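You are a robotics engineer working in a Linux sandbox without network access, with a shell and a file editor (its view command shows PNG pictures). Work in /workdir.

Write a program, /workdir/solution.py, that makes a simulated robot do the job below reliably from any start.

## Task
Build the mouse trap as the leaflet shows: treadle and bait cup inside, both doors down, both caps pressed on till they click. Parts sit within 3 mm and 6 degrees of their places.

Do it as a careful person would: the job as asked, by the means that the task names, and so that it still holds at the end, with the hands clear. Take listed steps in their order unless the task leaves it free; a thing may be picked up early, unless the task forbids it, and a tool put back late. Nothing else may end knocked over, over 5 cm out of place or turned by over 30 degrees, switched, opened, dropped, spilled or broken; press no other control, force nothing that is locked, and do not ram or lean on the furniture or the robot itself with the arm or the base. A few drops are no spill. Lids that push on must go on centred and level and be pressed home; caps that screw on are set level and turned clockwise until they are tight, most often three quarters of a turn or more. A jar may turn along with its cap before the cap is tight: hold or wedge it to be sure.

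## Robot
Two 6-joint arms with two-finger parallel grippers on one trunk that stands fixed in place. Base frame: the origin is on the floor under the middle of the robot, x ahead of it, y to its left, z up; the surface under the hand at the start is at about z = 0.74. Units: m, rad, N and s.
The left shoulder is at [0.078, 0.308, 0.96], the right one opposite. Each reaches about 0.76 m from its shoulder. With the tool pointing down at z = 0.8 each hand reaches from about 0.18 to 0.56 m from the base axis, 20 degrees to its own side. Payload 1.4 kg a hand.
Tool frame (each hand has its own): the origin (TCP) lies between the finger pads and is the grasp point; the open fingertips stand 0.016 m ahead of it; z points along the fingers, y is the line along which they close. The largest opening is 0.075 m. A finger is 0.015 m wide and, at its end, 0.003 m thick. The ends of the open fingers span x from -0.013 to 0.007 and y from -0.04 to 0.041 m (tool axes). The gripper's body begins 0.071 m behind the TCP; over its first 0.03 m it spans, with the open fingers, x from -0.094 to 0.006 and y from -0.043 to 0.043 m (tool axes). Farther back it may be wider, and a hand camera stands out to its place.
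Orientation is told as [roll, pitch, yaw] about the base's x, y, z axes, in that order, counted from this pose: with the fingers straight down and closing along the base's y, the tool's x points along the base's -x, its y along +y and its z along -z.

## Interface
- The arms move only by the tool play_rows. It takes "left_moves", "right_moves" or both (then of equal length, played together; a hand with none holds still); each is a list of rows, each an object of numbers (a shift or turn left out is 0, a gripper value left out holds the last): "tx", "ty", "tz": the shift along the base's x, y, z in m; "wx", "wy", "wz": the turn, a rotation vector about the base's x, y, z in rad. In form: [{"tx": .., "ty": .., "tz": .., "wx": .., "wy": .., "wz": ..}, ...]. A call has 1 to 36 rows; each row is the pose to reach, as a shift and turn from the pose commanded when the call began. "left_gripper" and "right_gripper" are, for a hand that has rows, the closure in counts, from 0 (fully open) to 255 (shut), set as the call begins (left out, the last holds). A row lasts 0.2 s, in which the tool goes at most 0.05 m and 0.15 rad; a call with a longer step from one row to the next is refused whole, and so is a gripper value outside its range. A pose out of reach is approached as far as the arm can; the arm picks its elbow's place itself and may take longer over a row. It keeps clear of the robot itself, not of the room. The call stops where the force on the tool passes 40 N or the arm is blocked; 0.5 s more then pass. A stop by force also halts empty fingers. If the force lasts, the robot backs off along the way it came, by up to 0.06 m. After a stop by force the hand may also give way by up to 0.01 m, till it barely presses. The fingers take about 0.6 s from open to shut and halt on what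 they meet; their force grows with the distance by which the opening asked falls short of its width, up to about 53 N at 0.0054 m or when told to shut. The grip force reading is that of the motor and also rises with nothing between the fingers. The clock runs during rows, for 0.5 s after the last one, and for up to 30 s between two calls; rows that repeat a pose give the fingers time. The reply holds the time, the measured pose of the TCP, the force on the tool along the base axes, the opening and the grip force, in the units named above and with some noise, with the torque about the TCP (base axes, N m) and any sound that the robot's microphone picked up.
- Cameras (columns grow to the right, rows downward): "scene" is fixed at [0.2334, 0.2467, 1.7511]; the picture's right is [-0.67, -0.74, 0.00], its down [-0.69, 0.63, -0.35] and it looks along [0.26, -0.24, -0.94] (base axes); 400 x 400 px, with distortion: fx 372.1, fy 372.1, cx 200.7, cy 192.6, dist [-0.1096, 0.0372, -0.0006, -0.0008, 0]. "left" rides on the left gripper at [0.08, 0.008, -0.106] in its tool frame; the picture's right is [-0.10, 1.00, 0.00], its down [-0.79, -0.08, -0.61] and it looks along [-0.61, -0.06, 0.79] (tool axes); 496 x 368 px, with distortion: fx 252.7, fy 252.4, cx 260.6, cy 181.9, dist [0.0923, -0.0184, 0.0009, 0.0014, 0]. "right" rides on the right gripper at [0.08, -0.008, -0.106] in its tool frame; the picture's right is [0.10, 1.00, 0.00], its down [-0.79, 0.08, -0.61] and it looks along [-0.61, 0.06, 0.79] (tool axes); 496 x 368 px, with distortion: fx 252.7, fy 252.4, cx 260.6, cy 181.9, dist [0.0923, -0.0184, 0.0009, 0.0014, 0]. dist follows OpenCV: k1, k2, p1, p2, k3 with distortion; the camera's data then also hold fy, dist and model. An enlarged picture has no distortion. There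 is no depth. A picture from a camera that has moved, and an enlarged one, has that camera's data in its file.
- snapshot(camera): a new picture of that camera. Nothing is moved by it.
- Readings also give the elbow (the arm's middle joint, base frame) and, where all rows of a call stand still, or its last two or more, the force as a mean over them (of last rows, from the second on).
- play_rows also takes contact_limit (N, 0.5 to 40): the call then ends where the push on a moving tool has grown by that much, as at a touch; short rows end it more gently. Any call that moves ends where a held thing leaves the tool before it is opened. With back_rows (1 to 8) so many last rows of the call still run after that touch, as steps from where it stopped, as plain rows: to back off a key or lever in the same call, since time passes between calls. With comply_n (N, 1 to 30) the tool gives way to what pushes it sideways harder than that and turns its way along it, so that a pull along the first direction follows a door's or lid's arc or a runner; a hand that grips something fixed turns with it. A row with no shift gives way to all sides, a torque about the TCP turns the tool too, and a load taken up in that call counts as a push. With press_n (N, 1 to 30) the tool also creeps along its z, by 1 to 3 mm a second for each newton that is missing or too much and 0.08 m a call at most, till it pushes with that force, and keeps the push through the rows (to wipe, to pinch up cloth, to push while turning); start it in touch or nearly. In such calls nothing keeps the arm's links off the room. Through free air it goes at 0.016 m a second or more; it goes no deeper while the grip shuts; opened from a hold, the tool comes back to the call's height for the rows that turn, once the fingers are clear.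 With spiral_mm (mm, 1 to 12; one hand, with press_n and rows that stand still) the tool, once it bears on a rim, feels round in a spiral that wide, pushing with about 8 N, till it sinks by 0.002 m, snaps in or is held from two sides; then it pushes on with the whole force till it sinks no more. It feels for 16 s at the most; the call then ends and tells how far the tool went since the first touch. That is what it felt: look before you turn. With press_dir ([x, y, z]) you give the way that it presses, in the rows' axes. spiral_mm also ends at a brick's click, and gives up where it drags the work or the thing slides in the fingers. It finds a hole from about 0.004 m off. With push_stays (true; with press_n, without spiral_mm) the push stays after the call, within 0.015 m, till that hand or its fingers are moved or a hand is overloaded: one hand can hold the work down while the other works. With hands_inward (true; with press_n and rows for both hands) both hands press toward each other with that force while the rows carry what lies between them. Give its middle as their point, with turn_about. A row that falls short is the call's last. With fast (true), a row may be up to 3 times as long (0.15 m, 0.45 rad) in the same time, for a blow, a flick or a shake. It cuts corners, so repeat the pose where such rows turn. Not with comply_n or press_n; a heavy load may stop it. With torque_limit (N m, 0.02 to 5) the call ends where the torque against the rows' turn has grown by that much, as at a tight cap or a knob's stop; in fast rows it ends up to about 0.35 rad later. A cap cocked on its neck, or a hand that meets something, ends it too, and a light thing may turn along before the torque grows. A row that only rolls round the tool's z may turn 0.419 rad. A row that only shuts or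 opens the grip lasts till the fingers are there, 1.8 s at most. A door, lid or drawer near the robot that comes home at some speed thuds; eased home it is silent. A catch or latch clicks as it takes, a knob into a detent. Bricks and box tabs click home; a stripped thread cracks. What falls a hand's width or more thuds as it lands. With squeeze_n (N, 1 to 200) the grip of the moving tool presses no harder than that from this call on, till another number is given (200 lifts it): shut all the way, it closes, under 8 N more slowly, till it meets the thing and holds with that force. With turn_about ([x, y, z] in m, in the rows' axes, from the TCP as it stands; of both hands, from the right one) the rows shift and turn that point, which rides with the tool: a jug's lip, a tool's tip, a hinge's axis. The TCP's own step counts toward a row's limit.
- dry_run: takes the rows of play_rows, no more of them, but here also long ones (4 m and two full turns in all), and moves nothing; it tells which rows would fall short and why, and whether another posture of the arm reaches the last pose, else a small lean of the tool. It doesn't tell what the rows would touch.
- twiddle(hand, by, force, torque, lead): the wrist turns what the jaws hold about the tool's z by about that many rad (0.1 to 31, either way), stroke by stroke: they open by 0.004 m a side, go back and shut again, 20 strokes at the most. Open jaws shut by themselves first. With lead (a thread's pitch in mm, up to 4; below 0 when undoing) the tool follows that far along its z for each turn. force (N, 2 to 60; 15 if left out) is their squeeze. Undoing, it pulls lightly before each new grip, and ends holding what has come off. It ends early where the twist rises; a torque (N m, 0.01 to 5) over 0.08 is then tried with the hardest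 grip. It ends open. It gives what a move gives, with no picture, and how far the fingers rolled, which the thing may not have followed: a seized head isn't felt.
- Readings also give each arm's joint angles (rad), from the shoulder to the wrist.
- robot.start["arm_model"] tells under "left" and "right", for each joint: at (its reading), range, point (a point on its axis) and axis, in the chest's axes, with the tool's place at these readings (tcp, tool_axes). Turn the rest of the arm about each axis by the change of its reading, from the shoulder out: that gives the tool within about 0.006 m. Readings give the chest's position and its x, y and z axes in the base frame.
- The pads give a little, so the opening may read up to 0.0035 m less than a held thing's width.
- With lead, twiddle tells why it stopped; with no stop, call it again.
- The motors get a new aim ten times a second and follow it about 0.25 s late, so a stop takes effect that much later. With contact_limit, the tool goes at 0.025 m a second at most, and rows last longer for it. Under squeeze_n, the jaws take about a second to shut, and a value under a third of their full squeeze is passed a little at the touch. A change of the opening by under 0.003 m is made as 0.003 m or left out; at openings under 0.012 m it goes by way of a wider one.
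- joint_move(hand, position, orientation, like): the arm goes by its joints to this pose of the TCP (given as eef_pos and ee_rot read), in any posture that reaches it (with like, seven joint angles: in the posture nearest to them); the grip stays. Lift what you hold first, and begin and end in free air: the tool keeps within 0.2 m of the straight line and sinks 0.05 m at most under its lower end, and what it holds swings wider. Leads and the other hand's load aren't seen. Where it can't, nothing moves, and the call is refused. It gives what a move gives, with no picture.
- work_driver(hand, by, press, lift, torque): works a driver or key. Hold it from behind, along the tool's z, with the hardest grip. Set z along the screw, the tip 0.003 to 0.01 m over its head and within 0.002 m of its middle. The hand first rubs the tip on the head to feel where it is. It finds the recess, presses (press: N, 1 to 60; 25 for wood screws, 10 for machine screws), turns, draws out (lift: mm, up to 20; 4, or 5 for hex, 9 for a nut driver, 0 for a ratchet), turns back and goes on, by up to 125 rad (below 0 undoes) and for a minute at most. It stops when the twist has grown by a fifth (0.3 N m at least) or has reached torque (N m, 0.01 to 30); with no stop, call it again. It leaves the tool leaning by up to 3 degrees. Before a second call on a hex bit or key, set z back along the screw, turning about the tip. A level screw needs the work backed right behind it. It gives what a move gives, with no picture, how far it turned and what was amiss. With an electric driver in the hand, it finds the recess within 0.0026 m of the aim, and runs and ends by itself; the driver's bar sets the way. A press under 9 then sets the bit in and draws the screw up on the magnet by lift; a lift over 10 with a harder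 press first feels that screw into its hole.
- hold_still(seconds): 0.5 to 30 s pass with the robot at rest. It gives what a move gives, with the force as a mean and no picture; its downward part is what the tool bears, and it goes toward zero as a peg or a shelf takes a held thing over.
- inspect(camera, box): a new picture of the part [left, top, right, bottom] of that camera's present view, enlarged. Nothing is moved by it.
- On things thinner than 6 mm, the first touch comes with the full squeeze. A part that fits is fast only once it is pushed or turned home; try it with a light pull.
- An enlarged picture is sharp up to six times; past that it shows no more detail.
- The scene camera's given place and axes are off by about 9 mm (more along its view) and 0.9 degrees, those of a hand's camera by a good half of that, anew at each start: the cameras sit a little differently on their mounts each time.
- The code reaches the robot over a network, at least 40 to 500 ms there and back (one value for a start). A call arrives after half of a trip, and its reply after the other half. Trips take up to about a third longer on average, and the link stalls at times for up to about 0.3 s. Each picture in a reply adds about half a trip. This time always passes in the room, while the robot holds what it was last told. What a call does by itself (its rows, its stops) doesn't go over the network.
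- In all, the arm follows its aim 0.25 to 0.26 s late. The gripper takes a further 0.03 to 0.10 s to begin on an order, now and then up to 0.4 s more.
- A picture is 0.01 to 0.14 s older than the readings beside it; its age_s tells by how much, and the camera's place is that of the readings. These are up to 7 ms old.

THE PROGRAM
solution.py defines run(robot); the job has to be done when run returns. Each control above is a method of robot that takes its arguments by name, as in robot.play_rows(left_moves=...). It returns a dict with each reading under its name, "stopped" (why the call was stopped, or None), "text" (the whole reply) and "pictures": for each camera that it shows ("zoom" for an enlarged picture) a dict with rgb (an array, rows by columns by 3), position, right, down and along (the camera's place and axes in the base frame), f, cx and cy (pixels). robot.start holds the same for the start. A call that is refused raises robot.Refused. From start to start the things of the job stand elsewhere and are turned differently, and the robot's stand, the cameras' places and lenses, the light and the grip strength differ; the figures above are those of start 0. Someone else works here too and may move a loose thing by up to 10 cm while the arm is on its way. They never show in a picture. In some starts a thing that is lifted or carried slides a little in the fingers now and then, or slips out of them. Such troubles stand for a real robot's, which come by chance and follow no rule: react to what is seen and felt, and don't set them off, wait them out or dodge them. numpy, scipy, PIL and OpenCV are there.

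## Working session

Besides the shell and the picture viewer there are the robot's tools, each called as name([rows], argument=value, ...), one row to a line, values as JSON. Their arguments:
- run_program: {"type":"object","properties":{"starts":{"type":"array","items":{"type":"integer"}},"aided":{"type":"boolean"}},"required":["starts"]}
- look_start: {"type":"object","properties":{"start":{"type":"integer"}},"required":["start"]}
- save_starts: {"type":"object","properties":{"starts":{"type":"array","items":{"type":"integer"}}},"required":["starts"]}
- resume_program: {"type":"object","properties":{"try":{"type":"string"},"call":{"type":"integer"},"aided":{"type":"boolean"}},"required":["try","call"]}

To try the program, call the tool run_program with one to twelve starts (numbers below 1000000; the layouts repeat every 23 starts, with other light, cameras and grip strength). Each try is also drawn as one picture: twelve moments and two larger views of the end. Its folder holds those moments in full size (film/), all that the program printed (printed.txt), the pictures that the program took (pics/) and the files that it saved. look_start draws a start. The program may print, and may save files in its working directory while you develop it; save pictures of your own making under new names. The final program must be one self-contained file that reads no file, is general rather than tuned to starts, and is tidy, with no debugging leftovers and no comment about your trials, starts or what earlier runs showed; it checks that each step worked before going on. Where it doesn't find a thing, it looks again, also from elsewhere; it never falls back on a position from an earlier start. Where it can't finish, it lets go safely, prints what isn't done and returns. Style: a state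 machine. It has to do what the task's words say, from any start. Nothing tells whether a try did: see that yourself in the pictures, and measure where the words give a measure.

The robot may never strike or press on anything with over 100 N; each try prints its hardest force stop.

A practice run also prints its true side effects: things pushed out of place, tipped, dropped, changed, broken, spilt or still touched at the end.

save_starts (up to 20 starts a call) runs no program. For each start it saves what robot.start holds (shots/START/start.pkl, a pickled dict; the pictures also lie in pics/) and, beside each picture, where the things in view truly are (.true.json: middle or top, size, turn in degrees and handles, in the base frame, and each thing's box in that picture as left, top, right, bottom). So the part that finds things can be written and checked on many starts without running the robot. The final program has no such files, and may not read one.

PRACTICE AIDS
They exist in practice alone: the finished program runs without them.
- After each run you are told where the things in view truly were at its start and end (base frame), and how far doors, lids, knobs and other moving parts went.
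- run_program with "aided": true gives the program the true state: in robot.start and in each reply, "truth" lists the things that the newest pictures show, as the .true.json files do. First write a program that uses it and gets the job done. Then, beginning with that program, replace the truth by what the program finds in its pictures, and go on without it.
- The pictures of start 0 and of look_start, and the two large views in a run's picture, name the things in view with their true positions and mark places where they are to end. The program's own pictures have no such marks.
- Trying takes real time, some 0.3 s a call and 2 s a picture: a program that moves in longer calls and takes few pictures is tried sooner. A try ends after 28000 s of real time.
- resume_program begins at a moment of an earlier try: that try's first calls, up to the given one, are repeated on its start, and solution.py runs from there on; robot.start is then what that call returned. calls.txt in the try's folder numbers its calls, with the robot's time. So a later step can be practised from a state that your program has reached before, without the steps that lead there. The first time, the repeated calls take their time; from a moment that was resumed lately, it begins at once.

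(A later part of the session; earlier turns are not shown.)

View /workdir/dev/o.png

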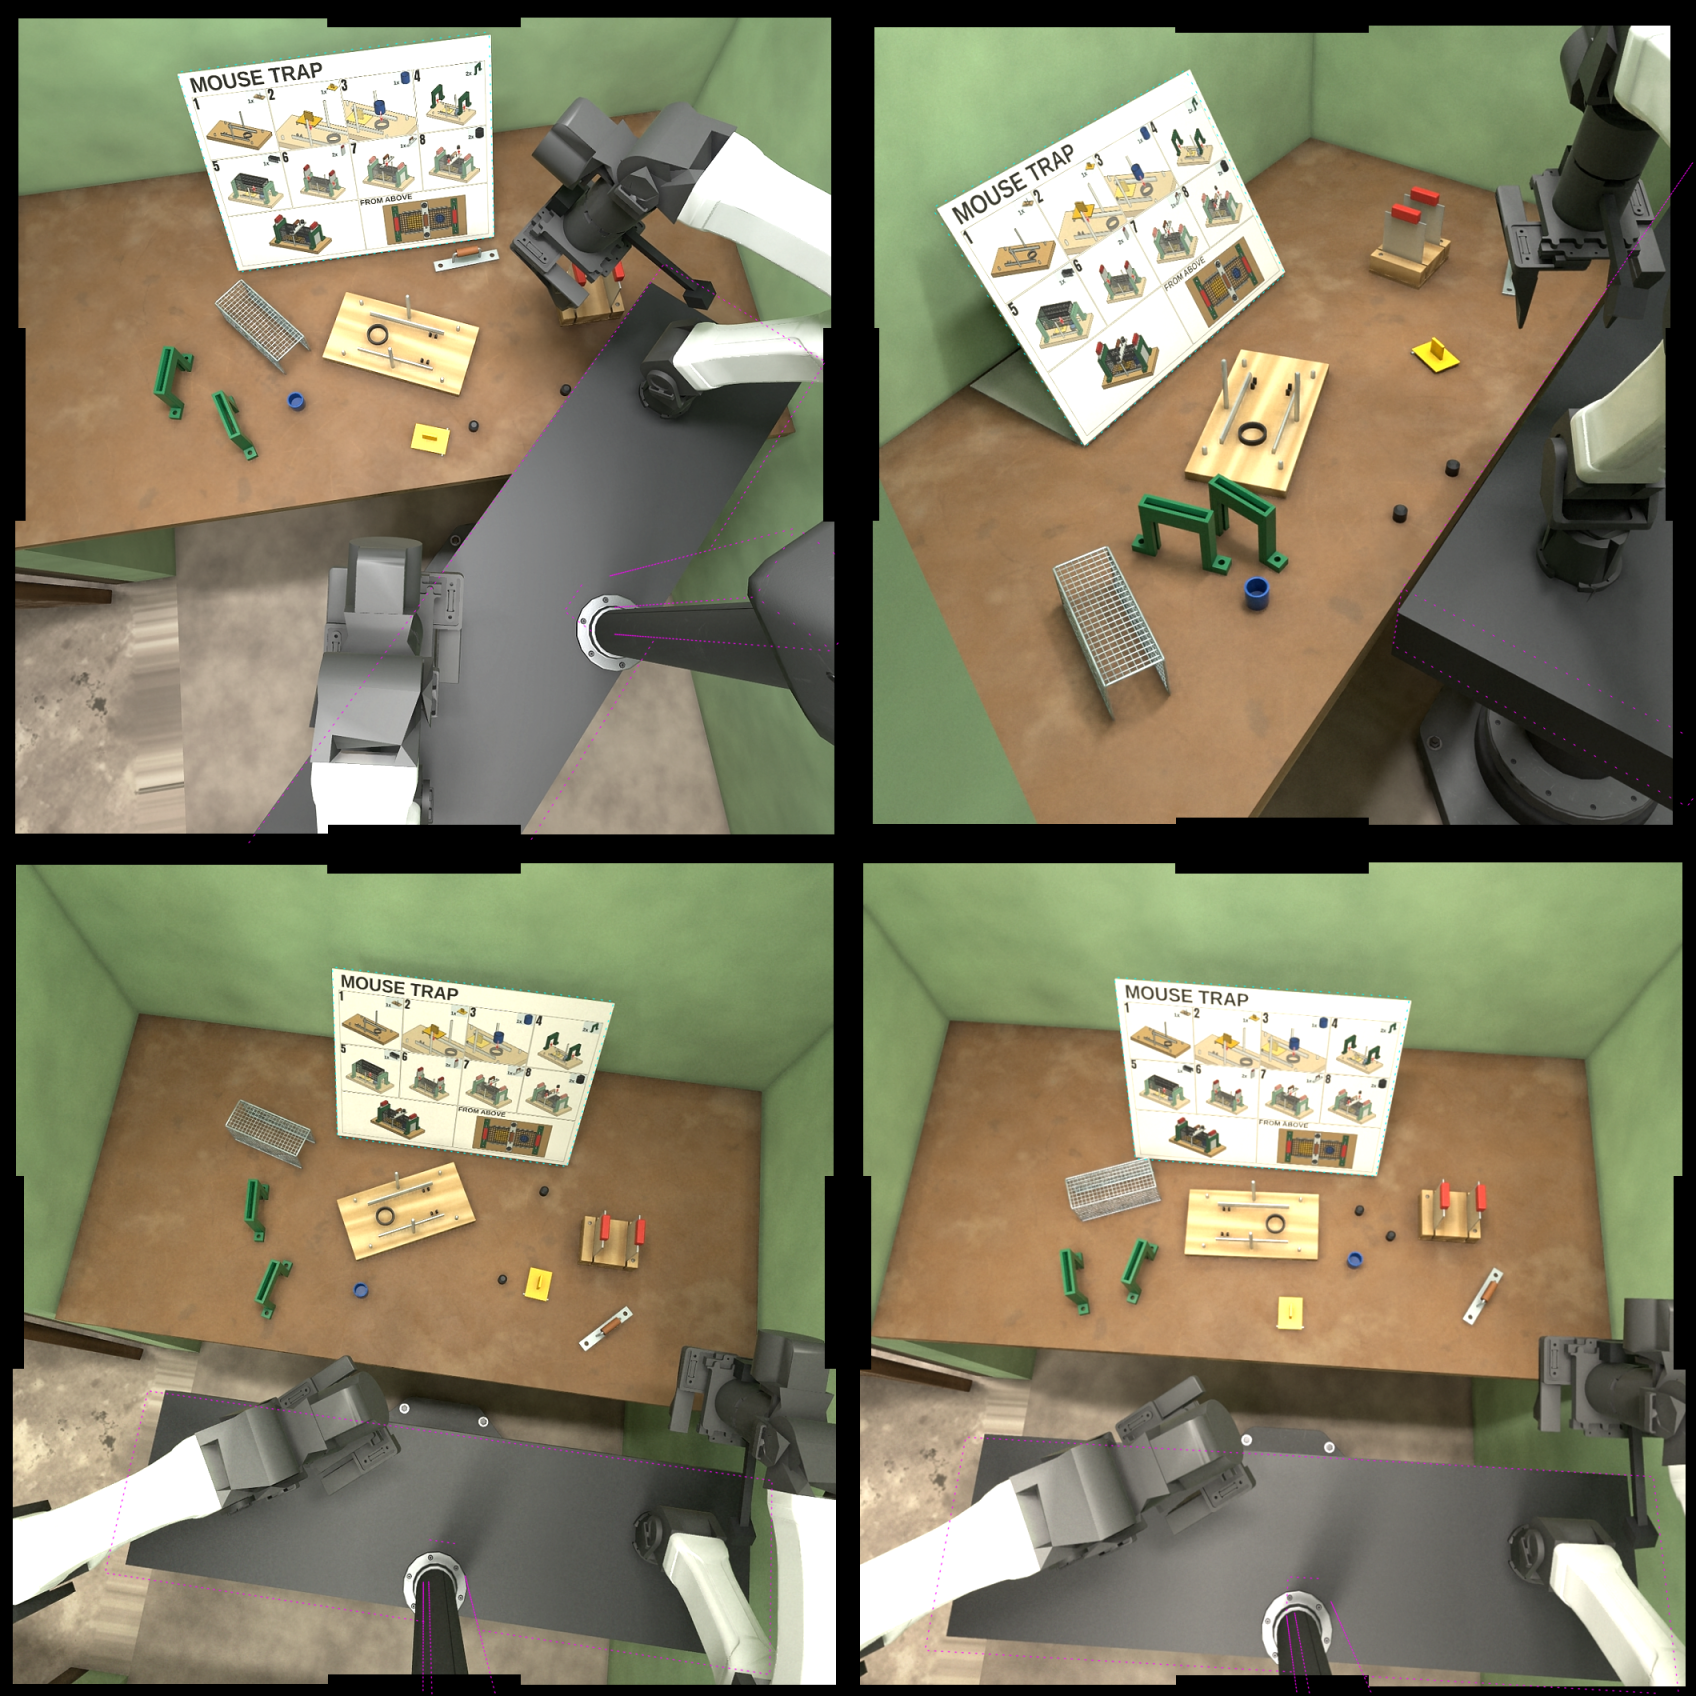

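```bash
cd /workdir; ls -la . src dev; cat dev/build.sh; cat src/a_geo.py
```

```text
.:
total 68
drwxr-xr-x  8 agent agent  4096 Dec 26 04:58 .
drwxr-xr-x 22 root  root   4096 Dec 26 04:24 ..
drwxr-xr-x  3 agent agent  4096 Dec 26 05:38 dev
drwxr-xr-x  2 agent agent  4096 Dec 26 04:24 pics
drwxr-xr-x 35 agent agent  4096 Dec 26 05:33 runs
drwxr-xr-x 25 agent agent  4096 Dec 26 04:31 shots
-rw-r--r--  1 agent agent 35611 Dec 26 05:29 solution.py
drwxr-xr-x  2 agent agent  4096 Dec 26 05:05 src
drwxr-xr-x  3 agent agent  4096 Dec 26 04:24 start0

dev:
total 5328
drwxr-xr-x 3 agent agent    4096 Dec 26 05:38 .
drwxr-xr-x 8 agent agent    4096 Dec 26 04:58 ..
-rwxr-xr-x 1 agent agent     314 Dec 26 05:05 build.sh
-rw-r--r-- 1 agent agent  162454 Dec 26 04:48 cal.pkl
-rw-r--r-- 1 agent agent    2232 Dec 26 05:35 col.py
-rw-r--r-- 1 agent agent    1872 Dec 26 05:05 dbg.py
-rw-r--r-- 1 agent agent    2106 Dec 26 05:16 hook.py
-rw-r--r-- 1 agent agent  173638 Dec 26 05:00 lay.png
-rw-r--r-- 1 agent agent    1198 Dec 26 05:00 lay.py
-rw-r--r-- 1 agent agent     206 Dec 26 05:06 lib.py
-rw-r--r-- 1 agent agent    1542 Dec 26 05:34 mos.py
-rw-r--r-- 1 agent agent 3429591 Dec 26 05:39 o.png
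-rw-r--r-- 1 agent agent 1606863 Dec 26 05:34 o2.png
drwxr-xr-x 2 agent agent    4096 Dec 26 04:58 old
-rw-r--r-- 1 agent agent    1636 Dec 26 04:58 t1.py
-rw-r--r-- 1 agent agent    2242 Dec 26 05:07 t2.py
-rw-r--r-- 1 agent agent     837 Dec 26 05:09 t3.py
-rw-r--r-- 1 agent agent    1407 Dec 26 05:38 t4.py
-rw-r--r-- 1 agent agent    3271 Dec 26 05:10 x1.py
-rw-r--r-- 1 agent agent    3882 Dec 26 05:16 x2.py
-rw-r--r-- 1 agent agent    2059 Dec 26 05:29 x3.py
-rw-r--r-- 1 agent agent    1140 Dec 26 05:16 xh.py

src:
total 48
drwxr-xr-x 2 agent agent  4096 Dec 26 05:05 .
drwxr-xr-x 8 agent agent  4096 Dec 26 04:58 ..
-rw-r--r-- 1 agent agent  5948 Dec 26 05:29 a_geo.py
-rw-r--r-- 1 agent agent 11891 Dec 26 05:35 b_shape.py
-rw-r--r-- 1 agent agent 10435 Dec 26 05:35 c_vis.py
-rw-r--r-- 1 agent agent  5457 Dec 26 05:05 d_rig.py
#!/bin/bash
# build.sh final | dev | <experiment file>
cd /workdir
case "$1" in
 final) cat src/*.py > solution.py;;
 dev) cat src/*.py dev/hook.py dev/trace.py > solution.py;;
 *) cat src/*.py "$1" dev/hook.py > solution.py;;
esac
python -c "import ast;ast.parse(open('solution.py').read())" && wc -l solution.py
"""Builds the mouse trap of the leaflet with two arms.

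Every thing has a small solid model. The scene camera finds the things, the hand cameras measure them by
laying the models' edges on the pictures, and views of the board calibrate both arms as the work goes on.
A state machine plans each step, carries it out under the hand's camera and checks it before the next.
"""
from functools import lru_cache

import cv2
import numpy as np
from scipy.spatial import ConvexHull
from scipy.spatial.transform import Rotation

MM = 1e-3
DEG = np.pi / 180
TABLE_Z = 0.74


# ---------------------------------------------------------------- poses

def unit(v):
    return v / np.maximum(np.linalg.norm(v, axis=-1, keepdims=True), 1e-12)


def turn(axis, angle):
    """Pose (or stack of poses) that turns about axis 0, 1 or 2."""
    c, s = np.cos(angle), np.sin(angle)
    i, j = (axis + 1) % 3, (axis + 2) % 3
    T = np.zeros(np.shape(angle) + (4, 4))
    T[..., axis, axis] = T[..., 3, 3] = 1
    T[..., i, i], T[..., i, j], T[..., j, i], T[..., j, j] = c, -s, s, c
    return T


def shift(x=0.0, y=0.0, z=0.0):
    T = np.eye(4)
    T[:3, 3] = x, y, z
    return T


def pose(R, p=(0, 0, 0)):
    T = shift(*p)
    T[:3, :3] = R
    return T


def flat(x, y, z, yaw):
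    return shift(x, y, z) @ turn(2, yaw)


def yaw_of(T):
    return np.arctan2(T[1, 0] - T[0, 1], T[0, 0] + T[1, 1])


def inv(T):
    return pose(T[:3, :3].T, -T[:3, :3].T @ T[:3, 3])


def apply(T, points):
    return np.asarray(points) @ T[:3, :3].T + T[:3, 3]


def exp6(d):
    return pose(Rotation.from_rotvec(d[3:]).as_matrix(), d[:3])


def log6(T):
    return np.r_[T[:3, 3], Rotation.from_matrix(T[:3, :3]).as_rotvec()]


def gap(A, B):
    """Distance and angle between two poses."""
    d = log6(inv(A) @ B)
    return np.linalg.norm(d[:3]), np.linalg.norm(d[3:])


def blend(A, B, share):
    return A @ exp6(share * log6(inv(A) @ B))


def carried(T):
    """Matrix that takes a small motion told in frame T into T's parent frame."""
    R, A = T[:3, :3], np.zeros((6, 6))
    A[:3, :3] = A[3:, 3:] = R
    A[:3, 3:] = np.cross(T[:3, 3], R.T).T
    return A


def belief(mm, degrees):
    """Information matrix of a pose from its uncertainty along and about its own axes."""
    return np.diag(1 / np.r_[np.ones(3) * mm * MM, np.ones(3) * degrees * DEG] ** 2)


# ---------------------------------------------------------------- arm kinematics

SIDE = {"left": 1.0, "right": -1.0}
DOWN = turn(1, np.pi)
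LOW = np.array([-2.583, -1.536, 0.035, -1.536, 0.035, -2.059])
HIGH = np.array([3.019, 2.059, 3.054, 1.536, 3.107, 2.059])
UPPER_ARM, FOREARM, WRIST, TOOL = 0.264, (-0.06, 0, 0.245), 0.074, (0.044, 0, 0.1663)


def arm_base(name):
    return np.array([0.06, 0.3 * SIDE[name], 0.96])


def links(name, q):
    """Frames of the shoulder, elbow, both wrist joints and the tool."""
    s = SIDE[name]
    shoulder = shift(*arm_base(name)) @ turn(2, -s * q[..., 0]) @ shift(0.02) @ turn(1, q[..., 1])
    elbow = shoulder @ shift(z=UPPER_ARM) @ turn(1, q[..., 2])
    pitch = elbow @ shift(*FOREARM) @ turn(1, q[..., 3])
    swing = pitch @ shift(z=WRIST) @ turn(0, s * (np.pi / 2 - q[..., 4]))
    return shoulder, elbow, pitch, swing, swing @ turn(2, -s * q[..., 5]) @ shift(*TOOL)


def forward(name, q):
    return links(name, q)[-1]


def inverse(name, T):
    """Joint angles for a tool pose or a stack of them; not a number where it is out of reach."""
    s, R = SIDE[name], T[..., :3, :3]
    w = T[..., :3, 3] - R @ TOOL - arm_base(name)
    heading = np.arctan2(w[..., 1], w[..., 0])
    R = turn(2, -heading)[..., :3, :3] @ R
    swing = np.arcsin(np.clip(-R[..., 1, 2], -1, 1))
    pitch = np.arctan2(R[..., 0, 2], R[..., 2, 2]) % (2 * np.pi)
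    R = (turn(0, -swing) @ turn(1, -pitch))[..., :3, :3] @ R
    out, up = np.hypot(w[..., 0], w[..., 1]) - 0.02 - WRIST * np.sin(pitch), w[..., 2] - WRIST * np.cos(pitch)
    fore = np.linalg.norm(FOREARM)
    c = (out ** 2 + up ** 2 - UPPER_ARM ** 2 - fore ** 2) / (2 * UPPER_ARM * fore)
    bend = np.where(np.abs(c) <= 1, np.arccos(np.clip(c, -1, 1)), np.nan)
    shoulder = np.arctan2(out, up) - np.arctan2(fore * np.sin(bend), UPPER_ARM + fore * c)
    elbow = bend + np.arctan2(-FOREARM[0], FOREARM[2])
    return np.stack([-s * heading, shoulder, elbow, pitch - shoulder - elbow, np.pi / 2 - s * swing,
                     -s * np.arctan2(R[..., 1, 0], R[..., 0, 0])], -1)


def within_limits(q, spare=0.08, elbow=0.45):
    return (q > LOW + spare).all(-1) & (q < HIGH - spare).all(-1) & (q[..., 2] > elbow)


def gravity_load(name, q):
    """Torque of the arm's weight on each joint, in N m."""
    frames = links(name, q)[:4]
    centres = [apply(T, c) for T, c in zip(frames, [(0, 0, 0.13), (-0.05, 0, 0.12), (0, 0, 0.05), (0, 0, 0.06)])]
    axes = [T[:3, 1] for T in frames[:3]] + [-SIDE[name] * frames[3][:3, 0]]
    load = np.zeros(6)
    for j, (T, axis) in enumerate(zip(frames, axes)):
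        arm = sum(weight * (c - T[:3, 3]) for weight, c in zip((14.4, 9.6, 7.8, 7.4)[j:], centres[j:]))
        load[j + 1] = arm[0] * axis[1] - arm[1] * axis[0]
    return load


def tool_pose(p, yaw=0.0, lean=0.0):
    """The tool at p, its camera behind it as seen along yaw, its fingers leaning ahead by lean."""
    return flat(*p, yaw) @ turn(1, -lean) @ DOWN



# Balls that cover the arm: frame (as in links), centre and radius.
BALLS = ([(0, (0, 0, z), 0.046) for z in (0, 0.07, 0.14, 0.2, 0.264)]
         + [(1, (-0.06, 0, z), 0.046) for z in (0.01, 0.07, 0.13, 0.19, 0.245)] + [(3, (0, 0, 0), 0.046)]
         + [(4, (-0.044, 0, -0.115), 0.04), (4, (-0.065, 0, -0.07), 0.055), (4, (-0.02, 0, -0.07), 0.055),
            (4, (-0.01, 0, -0.02), 0.048), (4, (0.085, 0, -0.117), 0.03)])
RADII = np.array([radius for _, _, radius in BALLS])


def balls(name, q):
    frames = links(name, q)
    return np.stack([frames[k][..., :3, :3] @ centre + frames[k][..., :3, 3] for k, centre, _ in BALLS], -2)
```

```bash
cd /workdir; cat src/b_shape.py
```

```text
# ---------------------------------------------------------------- solid models

# Directions in log colour in which a material stands out from wood and table.
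PLAIN, GREY, BLACK = (0, 0, 0), (-0.7, 0, 0.7), (-0.6, -0.6, -0.6)
GREEN, YELLOW, RED = (-0.7, 0.7, 0), (0.3, 0.5, -0.8), (0.7, -0.7, 0)
X, Y, Z = np.eye(3)


class Shape:
    """Convex solids, for hiding and clearance, and points along their edges. It is built in mm."""

    def __init__(self, step=3.0, cue=PLAIN):
        self.step, self.cue = step, cue
        self.solids, self.corners, self.rows, self.ribs = [], [], [], []

    def solid(self, points):
        """Adds a solid and returns its edges as (end, end, normal, normal)."""
        hull = ConvexHull(np.array(points, float))
        N = hull.equations
        self.solids.append(N[np.unique(N.round(4) + 0.0, axis=0, return_index=True)[1]] * [1, 1, 1, MM])
        self.corners.append(hull.points[hull.vertices] * MM)
        edges = [(*hull.points[np.intersect1d(hull.simplices[i], hull.simplices[j])], N[i, :3], N[j, :3])
                 for i, near in enumerate(hull.neighbors) for j in near if j > i and N[i, :3] @ N[j, :3] < 0.999]
        self.ribs += [np.linspace(a, b, int(np.linalg.norm(b - a) / 4) + 2) * MM for a, b, _, _ in edges]
        return edges

    def mark(self, p, tangent, n1, n2, radius, limb, weight, hole=False):
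        one = np.ones((len(p), 1))
        self.rows.append(np.hstack([p * MM, one * tangent, one * n1, one * n2,
                                    one * [radius * MM, limb, weight, hole], one * self.cue]))

    def edge(self, a, b, n1, n2, radius=0.0, weight=1.0, limb=0):
        a, b, n1, n2 = (np.array(v, float) for v in (a, b, n1, n2))
        count = max(1, int(np.linalg.norm(b - a) / self.step + 0.37))
        points = a + (np.arange(count)[:, None] + 0.5) / count * (b - a)
        self.mark(points - radius * (n1 + n2) / (1 + n1 @ n2), unit(b - a), n1, n2, radius, limb, weight)

    def block(self, points, radius=0.0, weight=1.0):
        for edge in self.solid(points):
            if weight:
                self.edge(*edge, radius, weight)

    def box(self, xs, ys, zs, radius=0.0, weight=1.0):
        self.block([(x, y, z) for x in xs for y in ys for z in zs], radius, weight)

    def circle(self, centre, axis, radius, n1=(-1, 0), n2=(0, 1)):
        """n1 and n2 are the normals of its two faces as (outward, along the axis); left out, it is a hole."""
        count = max(12, int(2 * np.pi * radius / self.step))
        a = (np.arange(count)[:, None] + 0.5) * 2 * np.pi / count
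        out = np.cos(a) * np.roll(axis, 1) + np.sin(a) * np.roll(axis, 2)
        m1, m2 = (unit(n[0] * out + n[1] * axis) for n in (n1, n2))
        self.mark(centre + radius * out, np.cross(axis, out), m1, m2, 0, 0, 1, hole=n1[0] < 0)

    def rod(self, a, b, radius, weight=1.0):
        for side in (-1, 1):
            self.edge(a, b, np.zeros(3), np.zeros(3), radius, weight, side)

    def lathe(self, foot, axis, profile, solid=True, seen=True):
        """A convex turned body; profile lists (radius, height) from the foot up."""
        a = np.arange(12)[:, None] * np.pi / 6
        out = np.cos(a) * np.roll(axis, 1) + np.sin(a) * np.roll(axis, 2)
        if solid:
            self.solid(np.vstack([foot + h * axis + r * out for r, h in profile]))
        normals = [(0, -1)] + [(h1 - h0, r0 - r1) for (r0, h0), (r1, h1) in zip(profile, profile[1:])] + [(0, 1)]
        for k, (r, h) in enumerate(profile if seen else []):
            self.circle(foot + h * axis, axis, r, normals[k], normals[k + 1])
            if k and profile[k - 1][0] == r:
                self.rod(foot + profile[k - 1][1] * axis, foot + h * axis, r)

    def done(self, opaque=True):
        """Packs the solids and drops the edges that lie inside the body or in a flat face of it."""
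        self.opaque = opaque and bool(self.solids)
        if self.solids:
            self.planes = np.vstack(self.solids)
            self.first = np.cumsum([0] + [len(s) for s in self.solids[:-1]])
            ribs = np.vstack(self.ribs)
            self.skin = ribs[np.unique(np.rint(ribs / (2.5 * MM)), axis=0, return_index=True)[1]]
            self.hull = np.vstack(self.corners)
            self.low, self.high = self.hull.min(0), self.hull.max(0)
            self.middle, self.size = (self.low + self.high) / 2, np.linalg.norm(self.high - self.low)
        if self.rows:
            E = np.vstack(self.rows)
            if self.opaque:
                n1, n2 = E[:, 6:9], E[:, 9:12]
                sharp = E[:, :3] + E[:, 12:13] * (n1 + n2) / (1 + (n1 * n2).sum(1, keepdims=True))
                a, b, c = (self.distance(sharp + 0.15 * MM * d) < 0 for d in (n1 - n2, n2 - n1, n1 + n2))
                E = E[(E[:, 13] != 0) | (E[:, 15] != 0) | ~(a | b | c) | (c & (a != b))]
            self.points, self.tangent, self.n1, self.n2 = E[:, :3], E[:, 3:6], E[:, 6:9], E[:, 9:12]
            self.radius, self.limb, self.weight, self.cues = E[:, 12:13], E[:, 13], E[:, 14], E[:, 16:19]
            self.one_colour = len(np.unique(self.cues, axis=0)) == 1
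        return self

    def distance(self, points):
        """A lower bound of each point's distance from the solids; below 0 inside."""
        return np.maximum.reduceat(points @ self.planes[:, :3].T + self.planes[:, 3], self.first, axis=1).min(1)

    def hides(self, eye, points, grow=0.0):
        """Which points this shape, grown a little, hides from the eye."""
        if not self.opaque or not len(points):
            return np.zeros(len(points), bool)
        rate = (points - eye) @ self.planes[:, :3].T
        rate[np.abs(rate) < 1e-12] = 1e-12
        s = (grow - self.planes[:, :3] @ eye - self.planes[:, 3]) / rate
        enter = np.maximum.reduceat(np.where(rate < 0, s, 0), self.first, axis=1)
        leave = np.minimum.reduceat(np.where(rate > 0, s, 1), self.first, axis=1)
        return (enter < leave).any(1)

    def contour(self, eye):
        """The edge points as the eye sees them: place, facing it, on an outline, outward direction."""
        view = unit(eye - self.points)
        f1, f2 = (self.n1 * view).sum(1), (self.n2 * view).sum(1)
        side, mid = unit(np.cross(self.tangent, view)), unit(self.n1 + self.n2)
        side *= np.where(self.limb != 0, self.limb, np.sign((side * mid).sum(1)))[:, None]
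        rim = (self.limb != 0) | (f1 * f2 < 0)
        facing = (self.limb != 0) | (np.maximum(f1, f2) > 0.03)
        return self.points + self.radius * np.where(rim[:, None], side, mid), facing, rim, side


BOARD_TOP = 14 * MM
POST_Y, POST_TOP, GUIDE_X, FORK_X, RING_X = 43.0, 73.6, 78.8, -45.4, 38.0
AXLE_X, GUIDE_TOP, TUNNEL_TOP, PLATE_TOP = -23.6, 78.0, 60.0, 3.2


def board_shape():
    """Origin in the middle of the top face, x towards the ring."""
    s = Shape(3.0)
    s.box((-110, 110), (-58, 58), (-14, 0), 1.3, 0.7)
    for b in (-1, 1):
        s.cue = GREY
        s.lathe((0, b * POST_Y, 0), Z, [(3, 0), (3, POST_TOP - 1.4), (2, POST_TOP)])
        s.block([(x, b * y, z) for x in (-60, 60)
                 for y, z in [(28.6, 0), (32.6, 0), (32.6, 9), (30.5, 9), (28.6, 4.9)]], weight=0.6)
        for a in (-1, 1):
            s.cue = GREY
            s.lathe((a * GUIDE_X, b * 44, 0), Z, [(2.9, 0), (2.9, 9.5), (1.7, 11)])
            s.cue = BLACK
            s.block([(FORK_X + a * x, b * y, z) for y in (19.7, 24.3)
                     for x, z in [(2.8, 0), (6.1, 0), (6.1, 9.1), (5.4, 9.1), (2.8, 5.2)]])
    s.lathe((RING_X, 0, 0), Z, [(16.4, 0), (16.4, 7)], solid=False)
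    s.circle((RING_X, 0, 7), Z, 13.9)
    return s.done()


def treadle_shape():
    s = Shape(2.0, YELLOW)
    s.box((-24.6, 25.6), (-18.4, 18.4), (4.6, 6.1))
    s.box((-8.7, 11.8), (-1.8, 1.8), (6.1, 27.6), 0.4)
    s.box((20, 25), (-10, 10), (0, 4.6), weight=0)
    s.cue = GREY
    for b in (-1, 1):
        s.lathe((AXLE_X, b * 18.4, 2.3), b * Y, [(2.3, 0), (2.3, 3.6)])
    return s.done()


def cup_shape():
    s = Shape(2.0, GREY)
    s.lathe((0, 0, 0), Z, [(10.9, 0), (12, 1.4), (12, 23.9)])
    s.circle((0, 0, 23.9), Z, 9.9)
    return s.done()


def guide_shape():
    s = Shape(3.0, GREEN)
    for b in (-1, 1):
        s.box((-8, 8), (b * 32.2, b * 36.4), (0, GUIDE_TOP))
        s.box((-8, 8), (b * 36.4, b * 52), (0, 9.4))
        s.circle((0, b * 44, 9.4), Z, 3.45)
        s.box((b * 4.2, b * 8), (-26.2, 26.2), (57.8, GUIDE_TOP))
        for a in (-1, 1):
            s.box((a * 4.2, a * 8), (b * 26.2, b * 32.2), (0, GUIDE_TOP))
    return s.done()


def tunnel_shape():
    s = Shape(4.0, GREY)
    x, y, z, r = 69, 27, 59, 1.0
    s.box((-70, 70), (-28, 28), (58, TUNNEL_TOP), weight=0)
    for b in (-1, 1):
        s.box((-70, 70), (b * 26, b * 28), (0, TUNNEL_TOP), weight=0)
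        s.rod((-x, b * y, z), (x, b * y, z), r)
        s.rod((-x, b * y, r), (x, b * y, r), r)
        s.rod((b * x, -y, z), (b * x, y, z), r)
        for a in (-1, 1):
            s.rod((a * x, b * y, r), (a * x, b * y, z), r)
    return s.done(opaque=False)


def door_shape():
    s = Shape(3.0, GREY)
    s.box((-1.2, 1.2), (-31, 31), (0, 87.4))
    s.cue = RED
    s.box((-6.1, 6.1), (-19.6, 19.6), (86, 102), 1.5)
    return s.done()


def handle_shape():
    s = Shape(2.5, GREY)
    s.box((-9, 9), (-53, 53), (0, PLATE_TOP))
    for b in (-1, 1):
        s.circle((0, b * POST_Y, PLATE_TOP), Z, 3.76)
        s.rod((0, b * 22.1, 5), (0, b * 22.1, 26.5), 1.85)
        s.lathe((0, b * 22.1, PLATE_TOP), Z, [(1.85, 0), (1.85, 28)], seen=False)
    s.cue = PLAIN
    s.lathe((0, -17, 31.5), Y, [(6.45, 0), (6.45, 34)])
    return s.done()


def cap_shape():
    s = Shape(1.5, BLACK)
    s.lathe((0, 0, 0), Z, [(7.5, 0), (7.5, 13.25), (4, 16.3)])
    return s.done()


def rack_shape():
    s = Shape(3.0)
    s.box((-49.5, 49.5), (-41, 41), (0, 25), 0.7)
    return s.done()


def leaflet_shape():
    """The sheet leans back towards +y on a stand; the origin is under the middle of the two."""
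    s = Shape(12.0)
    s.block([(x, y, z) for x in (-210, 210) for y, z in [(-96.5, 0), (91.5, 265), (96.5, 0)]], weight=0)
    sheet = [(-210, -96.5, 2), (210, -96.5, 2), (210, 91.5, 265), (-210, 91.5, 265)]
    face = unit(np.array([0, -265, 188]))
    for a, b in zip(sheet, sheet[1:] + sheet[:1]):
        s.edge(a, b, face, unit(np.cross(np.subtract(b, a), face)) - 0.9 * face)
    return s.done(opaque=False)


def finger_outline(width):
    """The edges of both fingers that the hand's own camera sees, in the tool frame."""
    s = Shape(1.5, BLACK)
    w = width / MM / 2
    for b in (-1, 1):
        near = [(6.13, b * (w + 2.82), 15.7), (6.35, b * (w + 7.53), -11.1), (6.68, b * (w + 14.29), -28)]
        far = [(-4.68, b * w, 16.1), (-17.2, b * w, 2), (-32.63, b * (w + 1.05), -15)]
        for k in range(2):
            s.edge(near[k], near[k + 1], X, (-0.6, 0.8 * b, 0))
            s.edge(far[k], far[k + 1], -b * Y, unit(Z - X))
        s.edge((6, b * (w + 0.3), 16.41), (6, b * (w + 2.52), 16.41), X, Z, weight=3)
    return s.done()


@lru_cache(maxsize=None)
def gripper_of(opening, whole):
    s, w = Shape(), opening / 2
    levels = [(16.4, -4.7, 2.9), (-11, -29, 7.6), (-30, -50, 15.5), (-47, -86, 29), (-63, -90, 29)]
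    for b in (-1, 1):
        for pair in zip(levels, levels[1:]):
            s.solid([(x, b * y, z) for z, far, thick in pair for x in (far, 6.5) for y in (w, w + thick)])
    s.box((-94, 7), (-50, 50), (-90, -56), weight=0)
    if whole:
        s.lathe((-44, 0, -195), Z, [(32, 0), (32, 105)], seen=False)
        s.box((-20, 80), (-14, 14), (-123, -110), weight=0)
        s.solid([(88 + x, y, -117 + z) for y in (-21, 21) for x, z in [(17, 0), (-17, 0), (0, 17), (0, -17)]])
    return s.done()


def gripper_shape(width, whole=True):
    """Fingers and body in the tool frame; the whole of it also has the wrist and the camera."""
    return gripper_of(round(width / MM), whole)
```

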